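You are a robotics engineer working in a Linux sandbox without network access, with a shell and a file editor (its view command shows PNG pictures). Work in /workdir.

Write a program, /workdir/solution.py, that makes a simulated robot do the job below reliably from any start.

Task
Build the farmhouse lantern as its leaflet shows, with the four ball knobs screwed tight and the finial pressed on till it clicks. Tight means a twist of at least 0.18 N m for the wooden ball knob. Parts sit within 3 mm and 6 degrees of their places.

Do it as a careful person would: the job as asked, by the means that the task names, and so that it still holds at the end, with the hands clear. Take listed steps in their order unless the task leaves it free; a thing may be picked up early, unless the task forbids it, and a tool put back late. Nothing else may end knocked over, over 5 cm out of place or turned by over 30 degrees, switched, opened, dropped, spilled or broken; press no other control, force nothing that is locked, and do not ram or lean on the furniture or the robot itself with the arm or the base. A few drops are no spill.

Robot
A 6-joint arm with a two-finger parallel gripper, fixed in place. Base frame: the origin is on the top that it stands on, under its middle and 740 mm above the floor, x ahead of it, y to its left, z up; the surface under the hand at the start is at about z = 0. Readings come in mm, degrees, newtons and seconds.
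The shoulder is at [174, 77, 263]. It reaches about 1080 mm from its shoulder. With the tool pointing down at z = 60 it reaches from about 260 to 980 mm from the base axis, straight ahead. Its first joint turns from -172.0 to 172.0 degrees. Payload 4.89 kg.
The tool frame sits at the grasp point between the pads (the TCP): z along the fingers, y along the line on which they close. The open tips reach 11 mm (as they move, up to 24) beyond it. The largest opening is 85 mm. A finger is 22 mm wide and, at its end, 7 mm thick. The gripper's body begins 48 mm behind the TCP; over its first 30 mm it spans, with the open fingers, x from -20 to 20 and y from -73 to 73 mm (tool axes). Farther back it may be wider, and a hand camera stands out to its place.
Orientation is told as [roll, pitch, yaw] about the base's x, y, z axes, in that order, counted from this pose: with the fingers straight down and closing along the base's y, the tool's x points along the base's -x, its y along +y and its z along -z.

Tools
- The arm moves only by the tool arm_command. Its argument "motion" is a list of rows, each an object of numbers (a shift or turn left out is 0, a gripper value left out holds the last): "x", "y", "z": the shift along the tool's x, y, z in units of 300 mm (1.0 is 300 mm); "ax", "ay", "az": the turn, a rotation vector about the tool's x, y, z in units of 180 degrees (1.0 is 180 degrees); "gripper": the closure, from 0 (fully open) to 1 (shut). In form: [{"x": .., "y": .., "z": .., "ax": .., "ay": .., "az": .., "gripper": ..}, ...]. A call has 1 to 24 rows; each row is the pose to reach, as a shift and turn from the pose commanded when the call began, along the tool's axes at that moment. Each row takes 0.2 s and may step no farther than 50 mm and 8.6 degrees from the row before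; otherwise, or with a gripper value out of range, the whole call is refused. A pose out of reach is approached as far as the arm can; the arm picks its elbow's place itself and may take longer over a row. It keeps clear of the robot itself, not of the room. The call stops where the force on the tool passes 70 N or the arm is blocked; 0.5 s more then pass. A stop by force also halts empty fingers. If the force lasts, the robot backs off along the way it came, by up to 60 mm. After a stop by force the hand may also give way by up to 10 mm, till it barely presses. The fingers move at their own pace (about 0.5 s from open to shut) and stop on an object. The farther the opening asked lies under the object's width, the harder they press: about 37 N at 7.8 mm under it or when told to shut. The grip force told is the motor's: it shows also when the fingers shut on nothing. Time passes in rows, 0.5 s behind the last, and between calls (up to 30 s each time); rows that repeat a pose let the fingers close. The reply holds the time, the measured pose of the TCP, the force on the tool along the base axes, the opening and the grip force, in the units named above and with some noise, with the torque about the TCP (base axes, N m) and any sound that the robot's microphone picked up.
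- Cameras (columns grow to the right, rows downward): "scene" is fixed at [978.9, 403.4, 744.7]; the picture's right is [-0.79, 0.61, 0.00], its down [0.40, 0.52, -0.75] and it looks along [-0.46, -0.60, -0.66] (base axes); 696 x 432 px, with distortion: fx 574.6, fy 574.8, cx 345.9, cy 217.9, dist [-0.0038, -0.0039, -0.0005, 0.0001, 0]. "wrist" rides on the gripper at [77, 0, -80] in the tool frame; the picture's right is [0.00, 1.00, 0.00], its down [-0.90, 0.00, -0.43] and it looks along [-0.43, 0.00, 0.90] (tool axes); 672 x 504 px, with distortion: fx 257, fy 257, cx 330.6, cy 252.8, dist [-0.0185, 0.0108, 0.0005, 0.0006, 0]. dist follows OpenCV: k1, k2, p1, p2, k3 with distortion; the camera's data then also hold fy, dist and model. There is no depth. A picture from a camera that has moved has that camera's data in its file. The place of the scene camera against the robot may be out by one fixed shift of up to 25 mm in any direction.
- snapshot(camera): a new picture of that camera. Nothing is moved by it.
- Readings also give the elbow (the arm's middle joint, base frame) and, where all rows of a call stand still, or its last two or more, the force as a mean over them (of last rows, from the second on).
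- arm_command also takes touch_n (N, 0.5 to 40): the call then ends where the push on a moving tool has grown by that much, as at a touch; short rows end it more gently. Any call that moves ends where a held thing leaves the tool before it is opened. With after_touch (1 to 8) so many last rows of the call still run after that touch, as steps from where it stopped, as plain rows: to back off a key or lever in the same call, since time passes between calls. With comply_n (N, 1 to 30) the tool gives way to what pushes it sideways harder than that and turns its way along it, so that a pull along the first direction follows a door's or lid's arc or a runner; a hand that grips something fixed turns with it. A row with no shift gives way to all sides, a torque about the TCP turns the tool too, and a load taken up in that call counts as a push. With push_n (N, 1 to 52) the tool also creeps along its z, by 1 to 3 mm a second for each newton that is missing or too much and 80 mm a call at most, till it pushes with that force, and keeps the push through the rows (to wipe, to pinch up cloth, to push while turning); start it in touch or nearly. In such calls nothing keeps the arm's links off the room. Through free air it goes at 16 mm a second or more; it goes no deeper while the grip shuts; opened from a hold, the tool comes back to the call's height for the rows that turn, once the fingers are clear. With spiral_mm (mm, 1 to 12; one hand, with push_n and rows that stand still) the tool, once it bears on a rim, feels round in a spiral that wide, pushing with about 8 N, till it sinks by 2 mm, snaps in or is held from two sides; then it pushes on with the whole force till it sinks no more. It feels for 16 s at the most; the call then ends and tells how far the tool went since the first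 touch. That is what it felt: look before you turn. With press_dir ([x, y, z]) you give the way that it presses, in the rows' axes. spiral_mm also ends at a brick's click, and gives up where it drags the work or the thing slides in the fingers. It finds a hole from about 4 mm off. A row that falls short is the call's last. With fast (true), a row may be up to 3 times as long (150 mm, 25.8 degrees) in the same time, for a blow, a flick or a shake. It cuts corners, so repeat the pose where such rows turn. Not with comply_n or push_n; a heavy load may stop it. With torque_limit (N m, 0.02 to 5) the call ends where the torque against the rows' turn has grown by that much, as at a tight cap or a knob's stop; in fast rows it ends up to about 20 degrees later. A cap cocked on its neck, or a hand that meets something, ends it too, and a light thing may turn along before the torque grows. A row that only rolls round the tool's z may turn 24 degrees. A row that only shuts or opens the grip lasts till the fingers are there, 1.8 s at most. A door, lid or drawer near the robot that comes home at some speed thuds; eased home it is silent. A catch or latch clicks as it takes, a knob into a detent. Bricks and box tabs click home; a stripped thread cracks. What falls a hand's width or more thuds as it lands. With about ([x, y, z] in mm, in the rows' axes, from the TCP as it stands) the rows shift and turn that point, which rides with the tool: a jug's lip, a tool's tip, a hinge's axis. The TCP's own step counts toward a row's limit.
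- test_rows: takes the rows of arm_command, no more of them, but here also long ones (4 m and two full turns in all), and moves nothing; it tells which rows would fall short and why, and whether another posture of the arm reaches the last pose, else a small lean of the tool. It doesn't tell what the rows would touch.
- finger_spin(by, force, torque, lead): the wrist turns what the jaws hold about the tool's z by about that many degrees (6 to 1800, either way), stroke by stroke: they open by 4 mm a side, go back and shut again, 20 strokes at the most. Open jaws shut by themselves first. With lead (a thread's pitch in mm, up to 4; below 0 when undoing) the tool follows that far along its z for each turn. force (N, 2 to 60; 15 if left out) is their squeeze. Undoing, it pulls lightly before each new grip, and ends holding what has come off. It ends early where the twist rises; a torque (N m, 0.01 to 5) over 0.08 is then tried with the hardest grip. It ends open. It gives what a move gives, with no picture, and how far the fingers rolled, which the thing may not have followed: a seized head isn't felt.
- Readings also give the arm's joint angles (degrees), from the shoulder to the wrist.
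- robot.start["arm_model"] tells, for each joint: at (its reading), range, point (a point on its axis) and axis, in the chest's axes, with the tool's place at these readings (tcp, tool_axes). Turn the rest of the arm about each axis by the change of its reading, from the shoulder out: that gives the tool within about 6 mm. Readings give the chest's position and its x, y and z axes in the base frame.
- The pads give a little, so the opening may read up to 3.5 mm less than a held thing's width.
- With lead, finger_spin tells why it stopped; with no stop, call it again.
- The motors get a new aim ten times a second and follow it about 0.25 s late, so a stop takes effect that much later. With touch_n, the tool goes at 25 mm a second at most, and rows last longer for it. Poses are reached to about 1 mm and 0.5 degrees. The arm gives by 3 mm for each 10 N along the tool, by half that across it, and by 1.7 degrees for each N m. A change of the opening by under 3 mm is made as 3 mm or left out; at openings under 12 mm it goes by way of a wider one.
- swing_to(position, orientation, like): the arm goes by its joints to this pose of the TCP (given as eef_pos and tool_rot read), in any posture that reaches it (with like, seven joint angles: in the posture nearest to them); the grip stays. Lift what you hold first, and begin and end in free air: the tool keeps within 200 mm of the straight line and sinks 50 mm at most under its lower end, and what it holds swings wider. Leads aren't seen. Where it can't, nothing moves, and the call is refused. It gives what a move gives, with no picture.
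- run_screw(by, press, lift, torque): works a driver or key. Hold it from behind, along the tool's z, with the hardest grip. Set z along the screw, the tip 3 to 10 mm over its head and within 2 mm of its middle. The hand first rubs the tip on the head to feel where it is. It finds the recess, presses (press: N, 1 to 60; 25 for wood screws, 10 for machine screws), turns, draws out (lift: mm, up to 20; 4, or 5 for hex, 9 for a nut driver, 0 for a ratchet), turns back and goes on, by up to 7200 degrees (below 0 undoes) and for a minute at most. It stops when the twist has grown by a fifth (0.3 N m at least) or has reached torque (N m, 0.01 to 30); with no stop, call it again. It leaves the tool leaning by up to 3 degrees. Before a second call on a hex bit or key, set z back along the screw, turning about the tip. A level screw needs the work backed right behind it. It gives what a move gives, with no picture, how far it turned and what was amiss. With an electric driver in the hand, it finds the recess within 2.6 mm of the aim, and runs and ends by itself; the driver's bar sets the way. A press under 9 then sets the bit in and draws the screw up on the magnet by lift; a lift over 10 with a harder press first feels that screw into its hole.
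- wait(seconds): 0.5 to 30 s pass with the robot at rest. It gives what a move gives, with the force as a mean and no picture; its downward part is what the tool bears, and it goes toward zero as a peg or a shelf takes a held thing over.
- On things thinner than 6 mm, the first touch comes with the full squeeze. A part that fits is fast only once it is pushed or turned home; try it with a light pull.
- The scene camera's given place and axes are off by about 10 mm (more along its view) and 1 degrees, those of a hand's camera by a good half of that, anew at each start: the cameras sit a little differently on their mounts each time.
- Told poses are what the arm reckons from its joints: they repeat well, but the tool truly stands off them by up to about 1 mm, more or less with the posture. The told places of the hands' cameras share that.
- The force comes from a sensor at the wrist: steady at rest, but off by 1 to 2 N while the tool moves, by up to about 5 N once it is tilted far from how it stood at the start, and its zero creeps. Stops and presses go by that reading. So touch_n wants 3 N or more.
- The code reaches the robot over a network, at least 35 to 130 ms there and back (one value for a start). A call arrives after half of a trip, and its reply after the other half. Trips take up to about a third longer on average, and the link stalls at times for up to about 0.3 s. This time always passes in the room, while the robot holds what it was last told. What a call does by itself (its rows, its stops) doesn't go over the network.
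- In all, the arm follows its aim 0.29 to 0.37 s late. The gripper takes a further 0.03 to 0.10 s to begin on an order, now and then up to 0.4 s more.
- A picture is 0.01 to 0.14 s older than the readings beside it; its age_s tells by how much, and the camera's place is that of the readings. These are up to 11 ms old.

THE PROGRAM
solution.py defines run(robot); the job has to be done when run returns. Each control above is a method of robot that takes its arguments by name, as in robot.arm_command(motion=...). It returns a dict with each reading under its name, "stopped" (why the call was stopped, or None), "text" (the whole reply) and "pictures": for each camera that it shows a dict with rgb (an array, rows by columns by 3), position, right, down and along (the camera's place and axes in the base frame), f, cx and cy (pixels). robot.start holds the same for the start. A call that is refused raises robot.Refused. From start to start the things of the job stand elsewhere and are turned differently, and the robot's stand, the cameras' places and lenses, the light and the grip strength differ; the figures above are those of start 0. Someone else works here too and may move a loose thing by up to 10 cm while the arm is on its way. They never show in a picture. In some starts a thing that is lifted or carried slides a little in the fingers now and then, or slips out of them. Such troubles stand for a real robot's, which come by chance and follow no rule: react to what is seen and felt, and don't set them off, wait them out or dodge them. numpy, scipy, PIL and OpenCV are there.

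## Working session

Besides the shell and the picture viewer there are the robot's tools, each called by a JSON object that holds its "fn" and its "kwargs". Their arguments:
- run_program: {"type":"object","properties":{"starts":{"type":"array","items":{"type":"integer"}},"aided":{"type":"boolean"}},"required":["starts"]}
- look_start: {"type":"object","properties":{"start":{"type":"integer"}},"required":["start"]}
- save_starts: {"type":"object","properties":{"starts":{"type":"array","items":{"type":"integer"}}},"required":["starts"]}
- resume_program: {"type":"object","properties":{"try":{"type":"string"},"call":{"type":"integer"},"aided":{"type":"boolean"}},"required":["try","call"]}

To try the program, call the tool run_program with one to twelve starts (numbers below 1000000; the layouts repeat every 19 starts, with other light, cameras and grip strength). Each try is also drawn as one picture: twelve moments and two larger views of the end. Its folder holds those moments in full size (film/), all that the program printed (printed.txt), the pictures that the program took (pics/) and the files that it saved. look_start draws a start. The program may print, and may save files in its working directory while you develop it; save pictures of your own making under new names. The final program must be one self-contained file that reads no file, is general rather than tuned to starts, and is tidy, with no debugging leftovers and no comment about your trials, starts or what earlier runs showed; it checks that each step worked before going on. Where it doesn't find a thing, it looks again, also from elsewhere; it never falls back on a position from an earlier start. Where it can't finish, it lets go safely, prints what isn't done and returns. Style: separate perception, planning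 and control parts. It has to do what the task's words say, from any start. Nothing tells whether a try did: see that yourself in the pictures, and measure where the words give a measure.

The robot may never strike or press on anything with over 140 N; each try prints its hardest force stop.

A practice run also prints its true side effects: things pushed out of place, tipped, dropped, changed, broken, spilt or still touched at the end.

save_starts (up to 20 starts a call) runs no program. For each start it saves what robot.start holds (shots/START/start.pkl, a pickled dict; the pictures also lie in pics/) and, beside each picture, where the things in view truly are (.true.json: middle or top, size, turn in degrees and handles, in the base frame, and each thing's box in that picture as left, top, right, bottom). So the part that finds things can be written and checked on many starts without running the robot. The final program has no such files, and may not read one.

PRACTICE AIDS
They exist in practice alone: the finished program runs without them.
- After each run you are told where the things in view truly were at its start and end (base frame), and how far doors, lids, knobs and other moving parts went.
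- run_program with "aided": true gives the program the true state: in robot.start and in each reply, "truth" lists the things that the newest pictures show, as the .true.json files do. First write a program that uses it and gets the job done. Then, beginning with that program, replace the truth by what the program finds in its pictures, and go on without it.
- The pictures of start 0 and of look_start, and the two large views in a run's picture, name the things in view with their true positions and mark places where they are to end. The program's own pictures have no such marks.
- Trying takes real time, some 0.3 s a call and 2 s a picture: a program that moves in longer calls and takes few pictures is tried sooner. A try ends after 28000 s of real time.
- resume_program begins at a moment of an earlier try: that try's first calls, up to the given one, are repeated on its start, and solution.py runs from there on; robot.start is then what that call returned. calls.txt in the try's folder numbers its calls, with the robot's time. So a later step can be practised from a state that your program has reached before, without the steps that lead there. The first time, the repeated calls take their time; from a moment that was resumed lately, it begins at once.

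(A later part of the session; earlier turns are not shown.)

```bash
cd /workdir; ls; wc -l src/*.py; ls runs | tail -20; cat dev/lib.py
```

```text
dev
pics
runs
shots
sol_022_dev.py
sol_final_A.py
solution.py
src
src_bak10
src_bak6
src_bak7
src_bak8
src_bak9
start0
v
   118 src/00_head.py
    38 src/10_shapes.py
   201 src/11_solids.py
   118 src/12_kit.py
   158 src/20_camera.py
   113 src/21_fit.py
   349 src/22_search.py
    64 src/23_fixtures.py
   217 src/30_room.py
   332 src/31_plans.py
    98 src/40_arm.py
   508 src/50_job.py
  2314 total
033_start112
033_start113
033_start114
033_start115
034_start1
034_start10
034_start13
034_start16
034_start2
034_start3
034_start7
034_start9
035_start0
035_start11
035_start12
035_start14
035_start4
035_start5
035_start6
035_start8
import glob,pickle,json,os,sys,time
src=''.join(open(f).read() for f in sorted(glob.glob('/workdir/src/*.py')))
src+=open('/workdir/dev/debug.py').read()
open('/tmp/_all.py','w').write(src)
exec(compile(src,'/tmp/_all.py','exec'))
_D['dir']='/tmp/replay';os.makedirs('/tmp/replay',exist_ok=True)
np.set_printoptions(precision=2,suppress=True,linewidth=170)
def survey_dir(i): return [d for d in glob.glob(f'/workdir/runs/00[567]_start{i}')][0]
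def start_camera(i):
    s=pickle.load(open(f'/workdir/shots/{i%19}/start.pkl','rb'))
    return Camera(s['pictures']['wrist'],pose(s['eef_pos'],Rotation.from_euler('xyz',s['tool_rot'],degrees=True).as_matrix()@FINGERS_DOWN))
def load_old(d,cam):
    V=[]
    for p in pickle.load(open(d+'/log.pkl','rb')):
        if p['cam']!='wrist': continue
        p['rgb']=cv2.imdecode(p['png'],1); v=View(cam,p,p['eef'],p['opening']); v.tag=p['tag']; V.append(v)
    return V
def survey(i):
    cam=start_camera(i); V=load_old(survey_dir(i),cam); f=f'/workdir/dev/cal{i}.pkl'
    if os.path.exists(f): cam.mount,sp=pickle.load(open(f,'rb'))
    else:
        sp=calibrate(cam,V); pickle.dump((cam.mount,sp),open(f,'wb'))
    return cam,V,sp
def truth(i):
    return json.load(open(f'/workdir/shots/{i%19}/pics/000_scene.true.json'))['things']
def save(name,rgb): cv2.imwrite(f'/workdir/v/{name}.png',np.ascontiguousarray(np.clip(rgb,0,255).astype(np.uint8)[...,::-1]))
def tile(ims,n):
    h=max(i.shape[0] for i in ims);w=max(i.shape[1] for i in ims)
    ims=[np.pad(i,((0,h-i.shape[0]),(0,w-i.shape[1]),(0,0))) for i in ims]
    ims+= [np.zeros_like(ims[0])]*(-len(ims)%n)
    return np.vstack([np.hstack(ims[k:k+n]) for k in range(0,len(ims),n)])
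def crop(v,c,r,n=330,parts=(),others=(),gamma=1,col=(0,255,0)):
    c=np.array(c,float);d=unit(c-v.eye);a=np.cross(d,EZ) if abs(d[2])<.995 else EX;a=unit(a);b=np.cross(d,a)
    u,w=np.meshgrid(np.linspace(-r,r,n),np.linspace(-r,r,n))
    o=cv2.remap(v.rgb,v.project(c+u[...,None]*a+w[...,None]*b).astype('f4'),None,cv2.INTER_CUBIC)
    o=(255*(o/255.)**gamma).astype(np.uint8)
    for p in parts:
        P=visible_outline(p,v,others)[0]-v.eye;P=P*((c-v.eye)@d/(P@d))[:,None]+v.eye-c
        for x,y in zip(P@a,P@b): cv2.circle(o,(int(((x+r)/2/r*(n-1))*8),int(((y+r)/2/r*(n-1))*8)),7,col,-1,shift=3)
    return o
def lying(shape,c,h,mid=None):
    R=align(EZ,level(h));return Part(shape,pose(np.array(c)-R[:,2]*(mid or shape.height/2),R))

byname={s.name:s for s in KIT}
def found(i,V):
    f=f'/workdir/dev/found{i}.pkl'
    if os.path.exists(f): return [Part(byname[n],p,s) for n,p,s in pickle.load(open(f,'rb'))]
    F=find_parts(V,(-150,-600),(1050,110),KIT); pickle.dump([(p.shape.name,p.pose,p.score) for p in F],open(f,'wb')); return F
class _B: pass
def state(run,call):
    d='/workdir/runs/'+run; b=_B(); b.arm=_B(); b.arm.camera=Camera.__new__(Camera); b.chain=Chain.__new__(Chain); load_state(d,call,b); return b
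def calls(run): return pickle.load(open('/workdir/runs/'+run+'/calls.pkl','rb'))[1]
def view_at(b,C,k):
    """view of the snapshot that is call number k (1-based)"""
    p=dict(C[k-1][2]['pictures']['wrist']); p['rgb']=cv2.imdecode(p['rgb'],1)
    r=next(c[2] for c in C[k-1::-1] if c and 'eef_pos' in c[2]); return View(b.arm.camera,p,r['eef_pos'],r['opening'])
def make_room(i):
    f=f'/workdir/dev/room{i}.pkl'
    st=pickle.load(open(f'/workdir/shots/{i}/start.pkl','rb'))
    if not os.path.exists(f):
        lo,hi=TABLE_LOW,TABLE_HIGH
        cam,V,sp=survey(i); balance_colours(cam,V,lo,hi); F=found(i,V)
        room=Room(Chain(st),Fixtures(Chart(V,lo,hi),sp,[p for p in F if p.shape in (BASE,ROOF)]),F)
        room.base=examine(room.base,best_views(room.base,V),[])
        room.loose=[examine(p,best_views(p,V),[]) if abs(room.fixtures.inside_mat(p.middle))<p.shape.radius and p.shape is not KNOB else p for p in room.loose]
        pickle.dump(({**room.fixtures.__dict__,'chart':None},[_flat(p) for p in room.parts]),open(f,'wb'))
    d,P=pickle.load(open(f,'rb')); fx=Fixtures.__new__(Fixtures); fx.__dict__.update(d)
    return Room(Chain(st),fx,[_part(*p) for p in P])
def topmap(room,s=1,x0=-200,y0=100,w=1300,h=800):
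    fx=room.fixtures; im=np.zeros((int(h*s),int(w*s),3),np.uint8)
    for P,c in ((fx.points,(90,90,90)),(fx.points[fx.points[:,2]>9],(255,0,0)),(room.STAND,(0,0,255)),*[(p.surface,(0,255,0)) for p in room.parts]):
        for x,y,z in P[::2]: cv2.circle(im,(int((x-x0)*s),int((y0-y)*s)),1,c)
    return im
```

```bash
cd /workdir; cp sol_final_A.py solution.py; cp -r src src_bak11; tail -40 runs/035_start11/log.txt; echo ------; tail -40 runs/035_start6/log.txt
```

```text
[998] rows 7 85.3 {} [ 223.1 -119.   153.3] err [-0.63  0.1   0.07 -0.25  0.11 -0.01] F [-0.4, -0.6, -0.3] op 85.1 None 
[999] examine rail [ 173.5 -119.1   15.1] tilt 7.4 hd 89.0 sc 0.79 -> rail [ 173.2 -119.    14.9] tilt 7.2 hd 88.9 sc 0.79 2
[999] TROUBLE the hand can't get at the rail
[1000] rows 2 85.3 {} [ 223.1 -119.   153.3] err [-0.47  0.07  0.06 -0.13  0.06 -0.01] F [-0.9, -0.7, -0.1] op 85.1 None 
[1001] rows 6 None {} [ 237.  -118.5  220.6] err [-0.29  0.49 -0.22  0.15  0.17  0.09] F [-0.2, -0.7, -0.8] op 85.1 None 
[1003] rows 12 85.3 {} [ 380.5 -251.5  367.7] err [-0.36  0.06  0.16  0.09  0.1   0.18] F [0.3, -0.2, -1.1] op 85.1 None 
[1006] rows 7 85.3 {} [ 380.8 -410.3  315.7] err [-0.06 -0.04 -0.27 -0.16 -0.25  0.01] F [2.7, 0.4, 0.0] op 85.1 None 
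[1009] rows 7 85.3 {} [ 493.2 -364.5  316.3] err [ 0.12 -0.72  0.33 -0.05 -0.26 -0.12] F [0.5, -0.5, -0.9] op 85.1 None 
[1012] rows 14 85.3 {} [380.9 -92.7 316.7] err [0.04 0.16 0.73 0.26 0.25 0.01] F [0.0, -0.8, -1.0] op 85.1 None 
[1013] lantern base [ 380.9 -251.6   97.5] tilt 0.0 hd 0.7 sc 0.71 -> base [ 380.8 -251.5   97.5] tilt 0.0 hd 0.7 sc 0.71 4
[1015] rows 12 85.3 {} [ 173.7 -169.1  154. ] err [0.52 0.19 1.01 0.03 0.15 0.16] F [1.7, 0.2, 0.2] op 85.1 None 
[1018] rows 7 85.3 {} [ 222.8 -119.1  153.2] err [-0.66 -0.08  0.21 -0.02 -0.16 -0.09] F [-0.5, -1.3, -0.8] op 85.1 None 
[1019] examine rail [ 173.2 -119.    14.9] tilt 7.2 hd 88.9 sc 0.79 -> rail [ 173.  -119.1   14.4] tilt 7.4 hd 88.9 sc 0.78 2
[1019] TROUBLE the hand can't get at the rail
[1020] rows 2 85.3 {} [ 222.8 -119.1  153.2] err [-0.49 -0.06  0.16 -0.01 -0.08 -0.04] F [-0.7, -1.2, -0.9] op 85.1 None 
[1021] rows 6 None {} [ 236.7 -119.   220.5] err [-0.22  0.04 -0.15 -0.01 -0.08 -0.04] F [-0.5, -0.9, -1.2] op 85.1 None 
[1023] rows 12 85.3 {} [ 380.9 -252.1  367.4] err [ 0.11 -0.56 -0.05  0.1   0.01  0.14] F [0.1, -0.6, -0.5] op 85.1 None 
[1026] rows 7 85.3 {} [ 380.4 -410.1  316. ] err [-0.39  0.14  0.11 -0.15 -0.13  0.08] F [2.7, 0.6, 0.7] op 85.1 None 
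[1029] rows 7 85.3 {} [ 492.8 -364.1  315.9] err [-0.21 -0.34  0.01 -0.2   0.08 -0.19] F [0.7, -0.4, -1.0] op 85.1 None 
[1032] rows 14 85.3 {} [381.4 -93.1 316.6] err [ 0.61 -0.26  0.71 -0.04 -0.08 -0.02] F [-0.5, -0.8, -0.7] op 85.1 None 
[1033] lantern base [ 380.8 -251.5   97.5] tilt 0.0 hd 0.7 sc 0.71 -> base [ 380.9 -251.5   97.7] tilt 0.0 hd 0.7 sc 0.71 4
[1035] rows 12 85.3 {} [ 172.6 -168.3  153.3] err [-0.39  1.07  0.75  0.04  0.1  -0.23] F [1.7, 0.2, 0.3] op 85.1 None 
[1038] rows 7 85.3 {} [ 222.6 -119.1  152.7] err [-0.67 -0.    0.15  0.21 -0.03 -0.01] F [-0.4, -0.9, -0.8] op 85.1 None 
[1039] examine rail [ 173.  -119.1   14.4] tilt 7.4 hd 88.9 sc 0.78 -> rail [ 172.9 -119.1   14.6] tilt 7.3 hd 88.9 sc 0.78 2
[1039] TROUBLE the hand can't get at the rail
[1040] rows 2 85.3 {} [ 222.6 -119.1  152.7] err [-0.5  -0.    0.12  0.1  -0.02 -0.01] F [-0.4, -0.9, -0.6] op 85.1 None 
[1041] rows 6 None {} [ 236.6 -118.9  219.6] err [-0.17  0.27 -0.58  0.1  -0.02 -0.01] F [-0.4, -0.2, -1.4] op 85.1 None 
[1043] rows 12 85.3 {} [ 381.3 -251.1  367.8] err [0.44 0.43 0.06 0.19 0.11 0.28] F [0.3, -0.6, -0.4] op 85.1 None 
[1046] rows 7 85.3 {} [ 380.9 -410.5  315.8] err [ 0.04 -0.27 -0.37 -0.05  0.14 -0.19] F [2.1, 0.9, 0.8] op 85.1 None 
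[1049] rows 7 85.3 {} [ 492.7 -363.5  316.3] err [-0.38  0.25  0.13  0.13 -0.05 -0.06] F [0.0, -0.6, -0.4] op 85.1 None 
[1052] rows 11 85.3 {} [ 492.7 -139.6  316.4] err [-0.38 -0.29  0.23 -0.22 -0.15  0.24] F [-1.6, -1.4, -1.4] op 85.1 None 
[1053] lantern base [ 380.9 -251.5   97.7] tilt 0.0 hd 0.7 sc 0.71 -> base [ 380.7 -251.3   97.5] tilt 0.0 hd 0.7 sc 0.70 4
[1055] rows 16 85.3 {} [ 173.3 -168.9  153. ] err [ 0.41  0.44  0.31 -0.13  0.05 -0.13] F [1.2, -0.3, 0.7] op 85.1 None 
[1058] rows 7 85.3 {} [ 222.5 -118.7  152.8] err [-0.67  0.36  0.11  0.01  0.01 -0.13] F [-0.5, -0.5, -0.8] op 85.1 None 
[1059] examine rail [ 172.9 -119.1   14.6] tilt 7.3 hd 88.9 sc 0.78 -> rail [ 173.1 -118.8   14.4] tilt 7.1 hd 88.9 sc 0.79 2
[1059] TROUBLE the hand can't get at the rail
[1060] rows 2 85.3 {} [ 222.5 -118.8  152.8] err [-0.5   0.17  0.08  0.01  0.01 -0.07] F [-0.1, -0.6, -0.4] op 85.1 None 
[1061] rows 6 None {} [ 236.4 -118.8  220.2] err [-0.29  0.19 -0.1   0.01  0.01 -0.07] F [-0.4, -0.3, -1.5] op 85.1 None 
[1062] rows 6 None {} [ 236.9 -119.   380.2] err [ 0.28 -0.06  0.12  0.    0.   -0.03] F [-0.2, -1.1, -1.1] op 85.1 None 
[1062] END real 1557.15 cpu 420.97
------
[463] rows 5 None {'touch_n': 5} [ 483.9 -384.2   35.7] err [-0.03 -0.51 -0.32  0.05 -0.25 -0.2 ] F [-0.3, 0.9, -0.2] op 42.6 None 
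[464] rows 2 0 {} [ 483.9 -384.3   35.9] err [-0.02 -0.48 -0.04 -0.06 -0.18 -0.1 ] F [-0.3, 0.7, 0.0] op 23.6 None 
[465] gripped 0.77 23.6 [0.01 0.43 0.21]
[466] rows 5 None {} [ 483.7 -383.8   60.8] err [-0.22  0.02 -0.14  0.28  0.02 -0.1 ] F [-0.2, 1.2, -0.8] op 23.6 None 
[468] rows 22 None {} [ 487.7 -387.4   95.4] err [ 0.06  0.68  0.2  -0.09 -0.03  0.22] F [-0.2, -0.5, 1.6] op 23.6 None 
[469] rows 7 None {'touch_n': 4} [ 487.8 -388.1   65.8] err [ 0.16 -0.02  4.6  -0.09 -0.03  0.22] F [0.4, -0.5, 1.8] op 23.6 stopped in row 7: the force on the tool changed by as much as was asked; the commanded pose now lies on the row's line, as far along as the tool got 
[469] down [ 0.16 -0.02  0.6 ]
[470] rows 2 33.6 {} [ 487.8 -388.1   65.8] err [ 0.  0.  0. -0. -0.  0.] F [0.3, -0.5, 1.6] op 34.6 None 
[471] rows 5 None {} [ 485.6 -386.8   67.5] err [ 47.55 -27.22 -38.45  -0.    -0.     0.  ] F [0.3, -0.9, 1.6] op 34.6 it was hindered ["out of reach, approached as far as the arm can: row 1 (row 1: the arm would meet the robot's body; short by 9.0 mm and 0.0 degrees)"]
[471] TROUBLE the arm was stopped: it was hindered
[472] rows 2 44.6 {} [ 485.6 -386.8   67.4] err [ 0.   0.  -0.1 -0.  -0.   0. ] F [0.4, -0.7, 1.5] op 44.5 None 
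[473] rows 6 None {} [ 485.6 -386.8   67.4] err [ 28.43 -16.29 -53.04  -0.    -0.     0.  ] F [0.3, -0.6, 1.6] op 44.5 it was hindered ["out of reach, approached as far as the arm can: row 1 (row 1: the arm would meet the robot's body; short by 20.0 mm and 0.0 degrees)"]
[473] TROUBLE the arm was stopped: it was hindered
[474] rows 2 54.5 {} [ 485.6 -386.8   67.3] err [ 0.   0.  -0.1  0.  -0.  -0.1] F [0.4, -0.6, 1.4] op 54.3 None 
[475] rows 6 None {} [ 485.6 -386.8   67.4] err [ 28.43 -16.29 -52.94  -0.    -0.     0.  ] F [0.3, -1.0, 1.3] op 54.3 it was hindered ["out of reach, approached as far as the arm can: row 1 (row 1: the arm would meet the robot's body; short by 20.0 mm and 0.0 degrees)"]
[475] TROUBLE the arm was stopped: it was hindered
[476] rows 2 64.3 {} [ 485.5 -386.8   67.3] err [-0.1  0.  -0.1  0.  -0.  -0.1] F [0.3, -0.8, 1.3] op 64.2 None 
[477] rows 6 None {} [ 485.6 -386.8   67.3] err [ 28.43 -16.29 -53.04   0.    -0.    -0.1 ] F [0.3, -0.8, 1.5] op 64.2 it was hindered ["out of reach, approached as far as the arm can: row 1 (row 1: the arm would meet the robot's body; short by 20.0 mm and 0.0 degrees)"]
[477] TROUBLE the arm was stopped: it was hindered
[478] rows 2 74.2 {} [ 485.5 -386.8   67.3] err [-0.1  0.   0.  -0.  -0.   0. ] F [0.4, -0.6, 1.4] op 74.5 None 
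[479] rows 6 None {} [ 485.6 -386.8   67.3] err [ 28.4  -16.34 -52.94  -0.    -0.     0.  ] F [0.3, -0.6, 1.3] op 74.5 it was hindered ["out of reach, approached as far as the arm can: row 1 (row 1: the arm would meet the robot's body; short by 20.0 mm and 0.0 degrees)"]
[479] TROUBLE the arm was stopped: it was hindered
[480] rows 2 84.5 {} [ 485.5 -386.8   67.2] err [-0.1  0.  -0.1 -0.  -0.   0. ] F [0.4, -0.7, 1.5] op 84.4 None 
[481] rows 6 None {} [ 485.5 -386.8   67.2] err [ 28.3  -16.34 -53.04  -0.    -0.     0.  ] F [0.5, -0.7, 1.4] op 84.4 it was hindered ["out of reach, approached as far as the arm can: row 1 (row 1: the arm would meet the robot's body; short by 20.0 mm and 0.0 degrees)"]
[481] TROUBLE the arm was stopped: it was hindered
[482] rows 2 85.3 {} [ 485.5 -386.8   67.3] err [ 0.   0.   0.1 -0.  -0.   0. ] F [0.5, -0.7, 1.5] op 84.4 None 
[483] rows 6 None {} [ 485.5 -386.8   67.2] err [ 28.4  -16.34 -52.94  -0.    -0.     0.  ] F [0.4, -0.7, 1.4] op 84.4 it was hindered ["out of reach, approached as far as the arm can: row 1 (row 1: the arm would meet the robot's body; short by 20.0 mm and 0.0 degrees)"]
[483] TROUBLE the arm was stopped: it was hindered
[484] rows 2 85.3 {} [ 485.5 -386.8   67.3] err [ 0.   0.   0.1 -0.  -0.   0. ] F [0.5, -0.8, 1.5] op 84.4 None 
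[485] rows 6 None {} [ 485.5 -386.8   67.2] err [ 28.4  -16.34 -52.94  -0.    -0.     0.  ] F [0.4, -0.7, 1.5] op 84.4 it was hindered ["out of reach, approached as far as the arm can: row 1 (row 1: the arm would meet the robot's body; short by 20.0 mm and 0.0 degrees)"]
[485] TROUBLE the arm was stopped: it was hindered
[486] rows 2 85.3 {} [ 485.5 -386.8   67.3] err [ 0.   0.   0.1 -0.  -0.   0. ] F [0.5, -0.7, 1.5] op 84.4 None 
[487] rows 6 None {} [ 485.5 -386.8   67.2] err [ 28.4  -16.34 -52.94  -0.    -0.     0.  ] F [0.6, -0.6, 1.4] op 84.4 it was hindered ["out of reach, approached as far as the arm can: row 1 (row 1: the arm would meet the robot's body; short by 20.0 mm and 0.0 degrees)"]
[487] TROUBLE the arm was stopped: it was hindered
[488] rows 2 85.3 {} [ 485.5 -386.8   67.2] err [ 0.  0.  0. -0. -0.  0.] F [0.6, -0.7, 1.8] op 84.4 None 
[489] rows 6 None {} [ 485.5 -386.8   67.3] err [ 28.4  -16.34 -52.84  -0.    -0.     0.  ] F [0.6, -0.7, 1.6] op 84.4 it was hindered ["out of reach, approached as far as the arm can: row 1 (row 1: the arm would meet the robot's body; short by 20.0 mm and 0.0 degrees)"]
[489] TROUBLE the arm was stopped: it was hindered
[490] rows 2 85.3 {} [ 485.5 -386.8   67.2] err [ 0.   0.  -0.1 -0.  -0.   0. ] F [0.4, -0.9, 1.4] op 84.4 None 
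[491] rows 6 None {} [ 485.5 -386.8   67.3] err [ 28.4  -16.34 -52.94  -0.    -0.     0.  ] F [0.5, -0.8, 1.5] op 84.4 it was hindered ["out of reach, approached as far as the arm can: row 1 (row 1: the arm would meet the robot's body; short by 20.0 mm and 0.0 degrees)"]
[491] END real 637.68 cpu 111.0
```

```bash
cd /workdir; cat src/50_job.py
```

```text
# ======================================================================================================================
# The job
# ======================================================================================================================

TABLE_LOW, TABLE_HIGH = (-150, -600), (1050, 110)
SURVEY = [((600, -100, 290), 0, 0), ((830, -100, 270), 0, 0), ((800, -330, 270), 0, 0), ((800, -350, 270), -70, 0),
          ((600, -370, 290), -90, 0), ((400, -370, 290), -90, 0), ((190, -400, 290), -110, 0), ((130, -400, 290), -170, 0),
          ((300, -280, 290), -180, 0), ((500, -200, 290), -180, 0), ((500, -200, 290), -90, 25), ((500, -250, 290), 0, -20),
          ((400, -130, 290), 70, 0), ((680, -130, 290), 90, 0)]
SEARCH_PLACES = [np.array([x, y, FLOORS[1]]) for x in (30, 280, 540, 800) for y in (-480, -260, -40) if x > 100 or y < -300]
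SEARCH_REACH = 180.0
PROBES = [(0, 0), (0, 0), (1.8, 0), (-1.8, 0), (0, 1.8), (0, -1.8)]
ENTERED = {KNOB: 3.5, FINIAL: 4.0}    # how far these slip on to their pins before they resist
KNOB_TORQUE, KNOB_TIGHT, KNOB_PITCH = 0.26, 0.22, 1.0     # N m asked for, N m accepted, mm a turn
FINIAL_PUSHES = (20, 27, 34, 42)
CONE_HEIGHT = 38.7                    # where the tips of the nearly shut fingers bear on the finial


class Builder:
    def __init__(self, robot):
        self.arm, self.chain = Arm(robot), Chain(robot.start)
        self.room = None
        self.held = None          # the part in the hand, in the tool's frame
        self.width = None         # the opening at which it was gripped
        self.last_place = None    # where a part was last handled
        self.goal = None          # the pose for which the hand last set out
        self.doubts = []          # places where things may not be as they were last seen
        self.alarms = []          # what single pictures have called into question in the present step
        self.fast = False         # whether the part of the present step is screwed tight or has clicked

    # ---- moving ----

    def move(self, *keys, **options):
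        """Goes through the key poses; tells whether a touch ended the move."""
        stopped = self.arm.through(*keys, **options)
        if self.held and self.arm.opening < self.width - 5:
            name, self.held = self.held.shape.name, None
            self.doubts.append(self.arm.tool[:3, 3] * (1, 1, 0))
            raise Slipped(f"the {name} slipped out of the fingers")
        if stopped and "touch_n" not in options or self.arm.hindered:
            raise Blocked(f"the arm was stopped: {stopped}")
        return bool(stopped)

    def travel(self, goal, opening=None, then=None):
        """Goes over everything to a pose, if the robot can get there and on to a further one."""
        arm = self.arm
        keys = self.room.route(arm.aim, goal, max(arm.opening, opening or 0), self.held)
        ends = [goal] if then is None else [goal, then]
        self.goal = ends[-1]
        if not arm.can_follow(keys[:-1] + ends):
            self.room.shunned.append((self.goal, (0, 2)))
            raise OutOfReach("a pose is out of the robot's reach")
        self.move(*keys, opening=opening)

    # ---- looking ----

    def confirmed(self, good, alarm):
        """Whether a single picture bears out what is expected; if not, that is a trouble, unless a closer look has
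        twice found nothing amiss."""
        if not good and self.alarms.count(alarm) < 2:
            self.alarms.append(alarm)
            raise Trouble(alarm)
        return good

    def survey(self):
        """Looks over the whole table, calibrates the camera and finds the kit."""
        arm, views = self.arm, []
        self.move(shifted(arm.tool, max(300 - arm.tool[2, 3], 0) * EZ))
        for place, yaw, lean in SURVEY:
            self.move(pose(place, hand_down(yaw, lean)))
            views.append(arm.look())
        specks = calibrate(arm.camera, views)
        balance_colours(arm.camera, views, TABLE_LOW, TABLE_HIGH)
        parts = find_parts(views, TABLE_LOW, TABLE_HIGH, KIT)
        if not any(part.shape is BASE for part in parts):
            raise Trouble("the base was not found")
        parts = [examine(part, best_views(part, views, 8), parts) if part.shape is BASE else part for part in parts]
        for _ in range(3):
            refine_mount(arm.camera, [(part, best_views(part, views, 8)) for part in parts if part.score > 0.55], parts)
            parts = [fit(part, best_views(part, views, 8), stiffness(3, 3), (3, 2), parts) for part in parts]
        fixtures = Fixtures(Chart(views, TABLE_LOW, TABLE_HIGH), specks, [part for part in parts if part.shape in (BASE, ROOF)])
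        self.room = Room(self.chain, fixtures, [tidied(part) for part in parts])
        self.last_place = self.room.base.middle
        trace("survey", *[show(part) for part in self.room.parts], sep="\n")  #D

    def look_at(self, place, count, distance, screens=None):
        """Views of a place from several sides, past the screens or else past all parts round it."""
        views = []
        if screens is None:
            screens = [part for part in [Room.PLATE, *self.room.near(place, 150)] if part.distance(place[None])[0] > 12]
        for tool in look_poses(self.room, place, self.arm.yaw, distance, views, screens):
            with contextlib.suppress(OutOfReach):
                self.travel(tool, None if self.held else FULL_OPENING)
                views.append(self.arm.look())
            if len(views) == count:
                break
        return views

    def recheck(self, part, views):
        """Puts a new fit of a loose part in the place of the old one; strikes the part out if it is not there."""
        room = self.room
        room.loose.remove(part)
        seen = examine(part, views, room.near(part.middle, 150))
        trace("examine", show(part), "->", show(seen), len(views))  #D
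        sketch(views[-1], [seen], room.near(part.middle, 150), views[:-1])  #D
        if not credible(seen):
            return None
        room.loose.append(seen)
        return seen

    def examined(self, part, more_views=0):
        """A loose part as it is seen from close by, or None if it is not there."""
        views = self.look_at(part.at(min(part.shape.height / 2, 25)), 2 + (part.shape is KNOB) + more_views,
                             125 + part.shape.radius / 3)
        return self.recheck(part, views) if len(views) > 1 else part

    def look_about(self, place):
        """Takes stock of the loose parts round a place."""
        room, views = self.room, self.look_at(place, 4, 210)
        for part in list(room.loose):
            if np.linalg.norm((part.middle - place)[:2]) < SEARCH_REACH and len(best_views(part, views)) > 1:
                self.recheck(part, best_views(part, views))
        found = find_parts(views, place[:2] - SEARCH_REACH, place[:2] + SEARCH_REACH, room.missing(), room.parts)
        trace("look about", place, [show(part) for part in found])  #D
        room.loose += [part for part in found if credible(part)]

    def find(self, step):
        """A loose part for the step, seen from close by; the table is searched if none is where it was."""
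        places = [self.last_place] + sorted(SEARCH_PLACES, key=lambda place: np.linalg.norm(place - self.last_place))
        for misses in range(2 * len(places)):
            part = easiest(self.room, step, self.arm.yaw)
            if part:
                seen = self.examined(part, min(misses + self.room.is_propped(part), 2))
                if seen:
                    return seen
                self.look_about(part.middle * (1, 1, 0))
            elif places:
                self.look_about(places.pop(0))
        raise Trouble(f"no {step.shape.name} was found")

    def find_lantern(self):
        """Finds the lantern anew: it may have rocked on the mat's edge, or someone may have moved it."""
        room = self.room
        views = self.look_at(room.base.middle, 4, 270, screens=[])
        base = find_base(room.base, room.built, views, room.near(room.base.middle, 200)[len(room.lantern):])
        trace("lantern", show(room.base), "->", show(base), len(views))  #D
        if base.score < 0.35:
            raise Trouble("the lantern was not found")
        room.base = base

    def sight(self, step):
        """Sees the held part and what it goes on to in one picture."""
        room, view = self.room, self.arm.look()
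        held, landmark = fit_held(self.held, view), room.landmark
        others = [part for part in room.lantern if part.shape is not landmark.shape] + [held]
        seen = fit(landmark, [view], stiffness((3, 3, 0.5), (0.3, 0.3, 2)), (8, 4, 2, 2), others)
        base = room.base.moved(seen.pose @ inv(landmark.pose))
        shown = [held, seen]  #D
        if landmark.shape is ROOF:
            pin = step.pin.moved(base.pose)
            seen_pin = find_pin(pin, view, [held])
            base = base.moved(pose(seen_pin.middle - pin.middle))
            trace("pin %.2f" % seen_pin.score, seen_pin.middle - pin.middle); shown.append(seen_pin)  #D
        now = held.moved(inv(view.tool))  #D
        trace("sight held %.2f" % held.score, now.pose[:3, 3], (now.pose - self.held.pose)[:3, 3], turn_of(now.pose @ inv(self.held.pose)), "base %.2f" % seen.score, (base.at(178) - room.base.at(178)), turn_of(base.pose @ inv(room.base.pose)))  #D
        sketch(view, shown, others)  #D
        if self.confirmed(seen.score > 0.3, "the lantern is no longer where it was"):
            room.base = base
        if self.confirmed(held.score > 0.3, f"the {step.shape.name} has shifted in the fingers"):
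            self.held = held.moved(inv(view.tool))

    def inspect(self, step):
        """Looks from several sides for the step's part on the lantern, at any height."""
        room, seat = self.room, self.room.seat(step)
        views = self.look_at(seat.middle, 3, 190)
        room.threaded = find_threaded(seat, np.arange(0, step.rise, 9), views, room.lantern)

    def is_done(self, step):
        part = self.room.threaded
        return bool(part and part.score and np.linalg.norm(part.middle - self.room.seat(step).middle) < 3.5
                    and (self.fast or step.shape not in (KNOB, FINIAL)))

    # ---- handling ----

    def take(self, part, grasp):
        arm, room, name = self.arm, self.room, part.shape.name
        tool = grasp.tool(part)
        self.travel(backed(tool, APPROACH), grasp.opening, tool)
        view = arm.look()
        seen = fit(part, [view], stiffness((4, 4, 0.5), (0.7, 0.7, 4)), (8, 4, 2, 2), room.without(part).near(part.middle, 150))
        trace("pregrasp", show(part), "->", show(seen))  #D
        sketch(view, [seen])  #D
        self.last_place = part.middle * (1, 1, 0)
        self.doubts.append(self.last_place)
        if self.confirmed(seen.score > 0.45 * part.score and np.linalg.norm(seen.middle - part.middle) < 4,
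                          f"the {name} is no longer where it was"):
            part.pose = seen.pose
        tool = grasp.tool(part)
        self.move(backed(tool, 35))
        if self.move(tool, pace=10, touch_n=5) and np.linalg.norm((arm.tool - tool)[:3, 3]) > 2.5:
            room.shunned.append((tool, (1,)))
            raise Trouble(f"the fingers met something on the way to the {name}")
        arm.set_opening(0)
        held = Part(part.shape, inv(grasp.hand))
        held.pose[[0, 2], 3] = (inv(arm.tool) @ part.pose)[[0, 2], 3]
        view = arm.look()  #D
        trace("gripped %.2f" % fit_held(held, view).score, arm.opening, (fit_held(held, view).moved(inv(view.tool)).pose - held.pose)[:3, 3])  #D
        if not -5 < arm.opening - grasp.width < 3:
            raise Trouble(f"the {name} was missed")
        if part.shape is RAIL:
            self.confirmed(fit_held(held, arm.look()).score > 0.55, "the rail is not gripped where it should be")
        self.doubts.pop()
        self.room = room.without(part)
        self.held, self.width = held, arm.opening
        aside = shifted(arm.aim, way_out(self.room, part, arm.aim))
        if (aside != arm.aim).any(): trace("way out", (aside - arm.aim)[:3, 3])  #D
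        self.move(shifted(arm.aim, 4 * EZ), shifted(aside, 4 * EZ), shifted(aside, 25 * EZ), pace=15)

    def release(self, spare):
        self.arm.set_opening(self.width + spare)
        self.held = None
        self.move(backed(self.arm.aim, 12), backed(self.arm.aim, APPROACH), pace=30)

    def set_down(self, down):
        """Sets the held part down on the mat."""
        arm, tool = self.arm, down.pose @ inv(self.held.pose)
        self.travel(shifted(tool, 30 * EZ), then=tool)
        self.move(shifted(tool, -4 * EZ), pace=6, touch_n=4)
        trace("down", (arm.tool - tool)[:3, 3])  #D
        self.last_place = down.middle * (1, 1, 0)
        if (arm.tool - tool)[2, 3] > 11:
            self.doubts.append(self.last_place)
            raise Trouble(f"something is in the way of setting the {down.shape.name} down")
        self.release(10)
        if down.shape is RAIL:
            down = resting(RAIL, spin(EZ, heading(down.pose[:3, 0])), self.last_place + FLOORS[1] * EZ)
        self.room.loose.append(tidied(Part(down.shape, down.pose, 1.0)))

    def put_aside(self):
        """Sets the held part down on a free place, the right way up if the hand's hold allows it."""
        arm, shape = self.arm, self.held.shape
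        part, grasp = self.held.moved(arm.tool), Grasp(inv(self.held.pose), self.width, self.width + 10, 0, np.eye(4))
        for rot in (np.eye(3), spin(EY, 90), part.pose[:3, :3]):
            down = clears_floor(shape, rot, grasp) and landing(self.room, part, grasp, rot, arm.yaw)
            if down:
                return self.set_down(down)
        raise Trouble(f"there is no room to set the {shape.name} down")

    def clear_round(self, part):
        """Moves a loose part away that stands close to this one."""
        others = [other for other in self.room.loose if other is not part and other.distance(part.surface, 70).min() < 70]
        for other in sorted(others, key=lambda other: other.distance(part.surface, 70).min()):
            other = self.examined(other)
            plan = other and self.pick(other, None)
            if plan:
                return self.set_down(plan[1])
        raise Trouble(f"the hand can't get at the {part.shape.name}")

    def free(self, part, step):
        """Brings a part that the hand can't grip into the open: a rail is drawn by a hole, anything else is pushed."""
        arm, room = self.arm, self.room
        hooked = part.shape is RAIL and part.tilt < STANDING and plan_tow(room, part, step, arm.yaw)
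        plan = hooked or (part in room.loose and plan_shove(room, part))
        if not plan:
            return self.clear_round(part)
        tool, pull, after = plan
        trace("tow", bool(hooked), show(part), tool[:3, 3], tool[:3, 2], pull, show(after))  #D
        self.travel(backed(tool, APPROACH), POKE_OPENING, tool)
        self.move(backed(tool, 25))
        if hooked:
            self.move(backed(tool, 12), shifted(tool, 5 * EZ), shifted(tool, -5 * EZ), pace=2.5, touch_n=3)
            self.move(shifted(arm.tool, -0.7 * EZ))
        else:
            self.move(tool, pace=5, touch_n=4)
        self.move(shifted(arm.aim, pull), pace=4, touch_n=12 if hooked else 6)
        self.move(shifted(arm.aim, 12 * EZ), shifted(backed(arm.aim, APPROACH), 12 * EZ), pace=20)
        self.last_place = (part.middle + after.middle) / 2 * (1, 1, 0)
        part.pose = after.pose
        self.look_about(self.last_place)

    def withdraw(self):
        """Gets the hand out from between things."""
        arm = self.arm
        if arm.tool[2, 3] < ROD_TOP + 80:
            if not self.held:
                arm.set_opening(min(arm.opening + 10, FULL_OPENING))
            self.move(backed(arm.aim, 40), shifted(backed(arm.aim, 40), 30 * EZ), pace=20)

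    def pick(self, part, step):
        """Takes the part in the hand in the best way that the robot can reach; gives the plan, or None."""
        for _ in range(25):
            plan = plan_pick(self.room, part, step, self.arm.yaw)
            with contextlib.suppress(OutOfReach):
                if plan:
                    trace("plan", show(part), "merit %.0f" % plan[0].merit, "lean %.0f" % angle_between((part.pose @ plan[0].hand)[:3, 2], -EZ), plan[1] and show(plan[1]))  #D
                    self.take(part, plan[0])
                return plan
        return None

    def fetch(self, step):
        """Takes a part for the step in the hand, after standing it up or moving it if need be."""
        for _ in range(5):
            part = self.room.threaded or self.find(step)
            plan = self.pick(part, step)
            if plan is None:
                self.free(part, step)
            elif plan[1] is None:
                return
            else:
                self.set_down(plan[1])
        raise Trouble(f"the {step.shape.name} does not stay as it is set down")

    def wriggle(self, twist):
        """Circles the held part while it bears lightly on a ledge, so that it slips past it."""
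        start = self.arm.aim
        self.move(*(start @ pose((0.7 + 0.5 * share) * level(1080 * share) + (1 + 1.5 * share) * EZ,
                                 spin(EZ, twist * np.sin(4 * np.pi * share))) for share in np.linspace(0, 1, 19)),
                  start @ pose(2.5 * EZ))

    def lower(self, step, aim, short):
        """Lowers the held part from over its entry; tells whether it went as deep as it should."""
        arm, up, stalls, left = self.arm, self.room.base.axis, 0, step.rise
        while True:
            self.move(shifted(aim, (short - 2) * up), pace=5, touch_n=5)
            before, left = left, (arm.tool - aim)[:3, 3] @ up
            trace("left", left, "rise", step.rise, "short", short, (inv(self.room.seat(step).pose) @ arm.tool @ self.held.pose)[:3, 3])  #D
            if left < (step.rise - ENTERED[step.shape] if step.shape in ENTERED else short + 3.5):
                return True
            stalls += before - left < 8
            if stalls > (1 if left > step.rise - 12 else 3):
                return False
            self.wriggle(0.8 if step.shape in (RAIL, ROOF) else 0)

    def insert(self, step):
        """Threads the held part on and lowers it as far as the hand can go; gives the hand's pose for the seat."""
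        room = self.room
        turn = seating(room, step, self.held, self.arm.yaw)
        if turn is None:
            raise Trouble(f"the hand has no room to set the {step.shape.name} on")
        tool, up = seated_hand(room, step, self.held, turn), room.base.axis
        self.travel(shifted(tool, max(step.rise, ROD_TOP - step.seat[2, 3] - 40) * up) @ pose(step.view_from),
                    then=shifted(tool, release_height(room, step, tool)[0] * up))
        if step.entry < ROD_TOP:
            self.sight(step)
        for probe in PROBES:
            self.move(shifted(seated_hand(room, step, self.held, turn), step.rise * up) @ pose(step.view_from), pace=30)
            self.sight(step)
            aim, up = seated_hand(room, step, self.held, turn) @ pose((*probe, 0)), room.base.axis
            short, gap = release_height(room, step, aim)
            if not gap:
                raise Trouble(f"the hand has no room to set the {step.shape.name} on")
            self.move(shifted(aim, (step.rise + 14) * up), shifted(aim, (step.rise + 5) * up))
            if self.lower(step, aim, short):
                return aim
            self.move(shifted(aim, (step.rise + 10) * up), pace=15)
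        raise Trouble(f"the {step.shape.name} does not go on")

    def screw_tight(self, seated):
        """Screws the knob between the fingers down its rod till the twist is high enough."""
        arm, up = self.arm, self.room.base.axis
        for _ in range(5):
            if arm.screw(1440, KNOB_TORQUE, KNOB_PITCH) >= KNOB_TIGHT:
                self.fast = True
                return self.release(14)
            if arm.opening < self.width / 2:
                break
            left = max((arm.tool - seated)[:3, 3] @ up, 0)
            self.move(pose(seated[:3, 3] + left * up, align(arm.tool[:3, 2], -up) @ arm.tool[:3, :3]))
        raise Trouble("the knob does not get tight")

    def screw_on_further(self, step):
        """Goes back to a knob that is on its rod, and tightens it."""
        room, knob, seat = self.room, self.room.threaded, self.room.seat(step)
        rise = max((knob.middle - seat.middle) @ seat.axis, 0) * seat.axis
        grasp = best_grasp(room.without(knob), seat, top_grasps(seat, (0,)), self.arm.yaw)
        if not grasp:
            raise Trouble("the hand has no room to turn the knob")
        seated, self.width = grasp.tool(seat), grasp.width
        self.travel(backed(seated, APPROACH), grasp.opening, seated)
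        self.move(shifted(seated, rise), pace=10, touch_n=5)
        self.screw_tight(seated)

    def press_home(self, step):
        """Presses on the cone of the finial, harder each time, till it clicks."""
        arm, seat = self.arm, self.room.seat(step)
        tool = pose(seat.at(CONE_HEIGHT + tip_reach(POKE_OPENING)), align(arm.tool[:3, 2], -seat.axis) @ arm.tool[:3, :3])
        self.travel(backed(tool, 40), POKE_OPENING, tool)
        self.move(backed(tool, 10))
        for push in FINIAL_PUSHES:
            if not arm.clicked:
                self.move(backed(tool, -1 - 0.7 * push), pace=2.5, touch_n=push)
                trace("pressed", push, (inv(tool) @ arm.tool)[:3, 3])  #D
        arm.through(backed(tool, 10), pace=10, opening=30)
        self.move(backed(tool, 50))
        self.fast = arm.clicked

    def nudge(self, step):
        """Pushes down the higher end of a rail that has jammed on its rods."""
        seat = self.room.seat(step)
        plan = plan_nudge(self.room, self.room.threaded, seat, self.arm.yaw)
        if not plan:
            raise Trouble("the hand can't get at the jammed rail")
        first, last = plan
        trace("nudge", first[:3, 3], last[:3, 3], first[:3, 2])  #D
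        above = shifted(first, 8 * seat.axis)
        self.travel(backed(above, APPROACH), NUDGE_OPENING, last)
        self.move(above, pace=20)
        self.move(shifted(last, -3 * seat.axis), pace=3, touch_n=10)
        self.move(above, backed(above, APPROACH), pace=20)

    def set_on(self, step):
        """Puts the held part on the lantern, and makes it fast if it is a knob or the finial."""
        self.fast = self.arm.clicked = False
        try:
            seated = self.insert(step)
        except Slipped:
            if np.linalg.norm((self.doubts[-1] - self.room.base.middle)[:2]) < BASE.radius:
                self.room.threaded = self.room.seat(step)
            raise
        self.room.threaded, self.held = self.room.seat(step), None
        if step.shape is KNOB:
            return self.screw_tight(seated)
        self.release(10)
        if step.shape is FINIAL:
            self.press_home(step)

    def advance(self, step):
        """Does what the step still needs, and takes a look at the outcome."""
        part = self.room.threaded
        if part and step.shape is KNOB:
            self.screw_on_further(step)
        elif part and step.shape is FINIAL:
            self.press_home(step)
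        elif part and step.shape is RAIL and (inv(self.room.base.pose) @ part.pose)[2, 3] < LEDGE - 6:
            self.nudge(step)
        else:
            self.fetch(step)
            self.set_on(step)
        seat = self.room.seat(step)
        self.room.threaded = find_threaded(seat, (0,), [self.arm.look()], self.room.lantern) or seat

    # ---- the whole job ----

    def recover(self, step):
        """Gets back to a known state after a trouble: the hand free and empty, and the table as it is now."""
        self.withdraw()
        self.find_lantern()
        if self.room.threaded:
            self.inspect(step)
        while self.doubts and not self.room.threaded:
            self.look_about(self.doubts.pop())
        for place in sorted(self.room.surroundings, key=lambda place: np.linalg.norm(place - self.last_place)):
            if self.room.missing()[step.shape] > bool(self.held):
                self.look_about(place)
        if self.held:
            self.put_aside()

    def do_step(self, step):
        for attempt in range(10):
            try:
                if attempt:
                    self.recover(step)
                if not self.is_done(step):
                    self.advance(step)
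                if not self.is_done(step):
                    raise Trouble(f"the {step.shape.name} is not firmly on its seat")
                self.room.built.append(step)
                self.room.threaded, self.doubts, self.alarms = None, [], []
                return
            except Trouble as trouble:
                trace("TROUBLE", trouble)  #D
                print(f"Trouble with part {len(self.room.built) + 1}: {trouble}.")
                if isinstance(trouble, Blocked) and self.goal is not None:
                    self.room.shunned.append((self.goal, (0, 2)))
                last = trouble
        raise last

    def build(self):
        if self.room is None:
            self.survey()
        for step in leaflet_steps()[len(self.room.built):]:
            checkpoint(self, step)  #D
            self.do_step(step)

    def leave(self):
        """Lets go of what is held, and takes the hand well clear."""
        for action in (self.withdraw, self.put_aside):
            with contextlib.suppress(Trouble):
                if self.held:
                    action()
        with contextlib.suppress(Trouble):
            self.withdraw()
            self.move(shifted(self.arm.aim, max(380 - self.arm.tool[2, 3], 0) * EZ))


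def run(robot):
    builder = Builder(robot)
    resume(builder)  #D
    try:
        builder.build()
        print("The lantern is built.")
    except Trouble as trouble:
        rest = leaflet_steps()[len(builder.room.built) if builder.room else 0:]
        print(f"Stopped because {trouble}. Not done: {', '.join(step.shape.name for step in rest)}.")
    finally:
        builder.leave()
```

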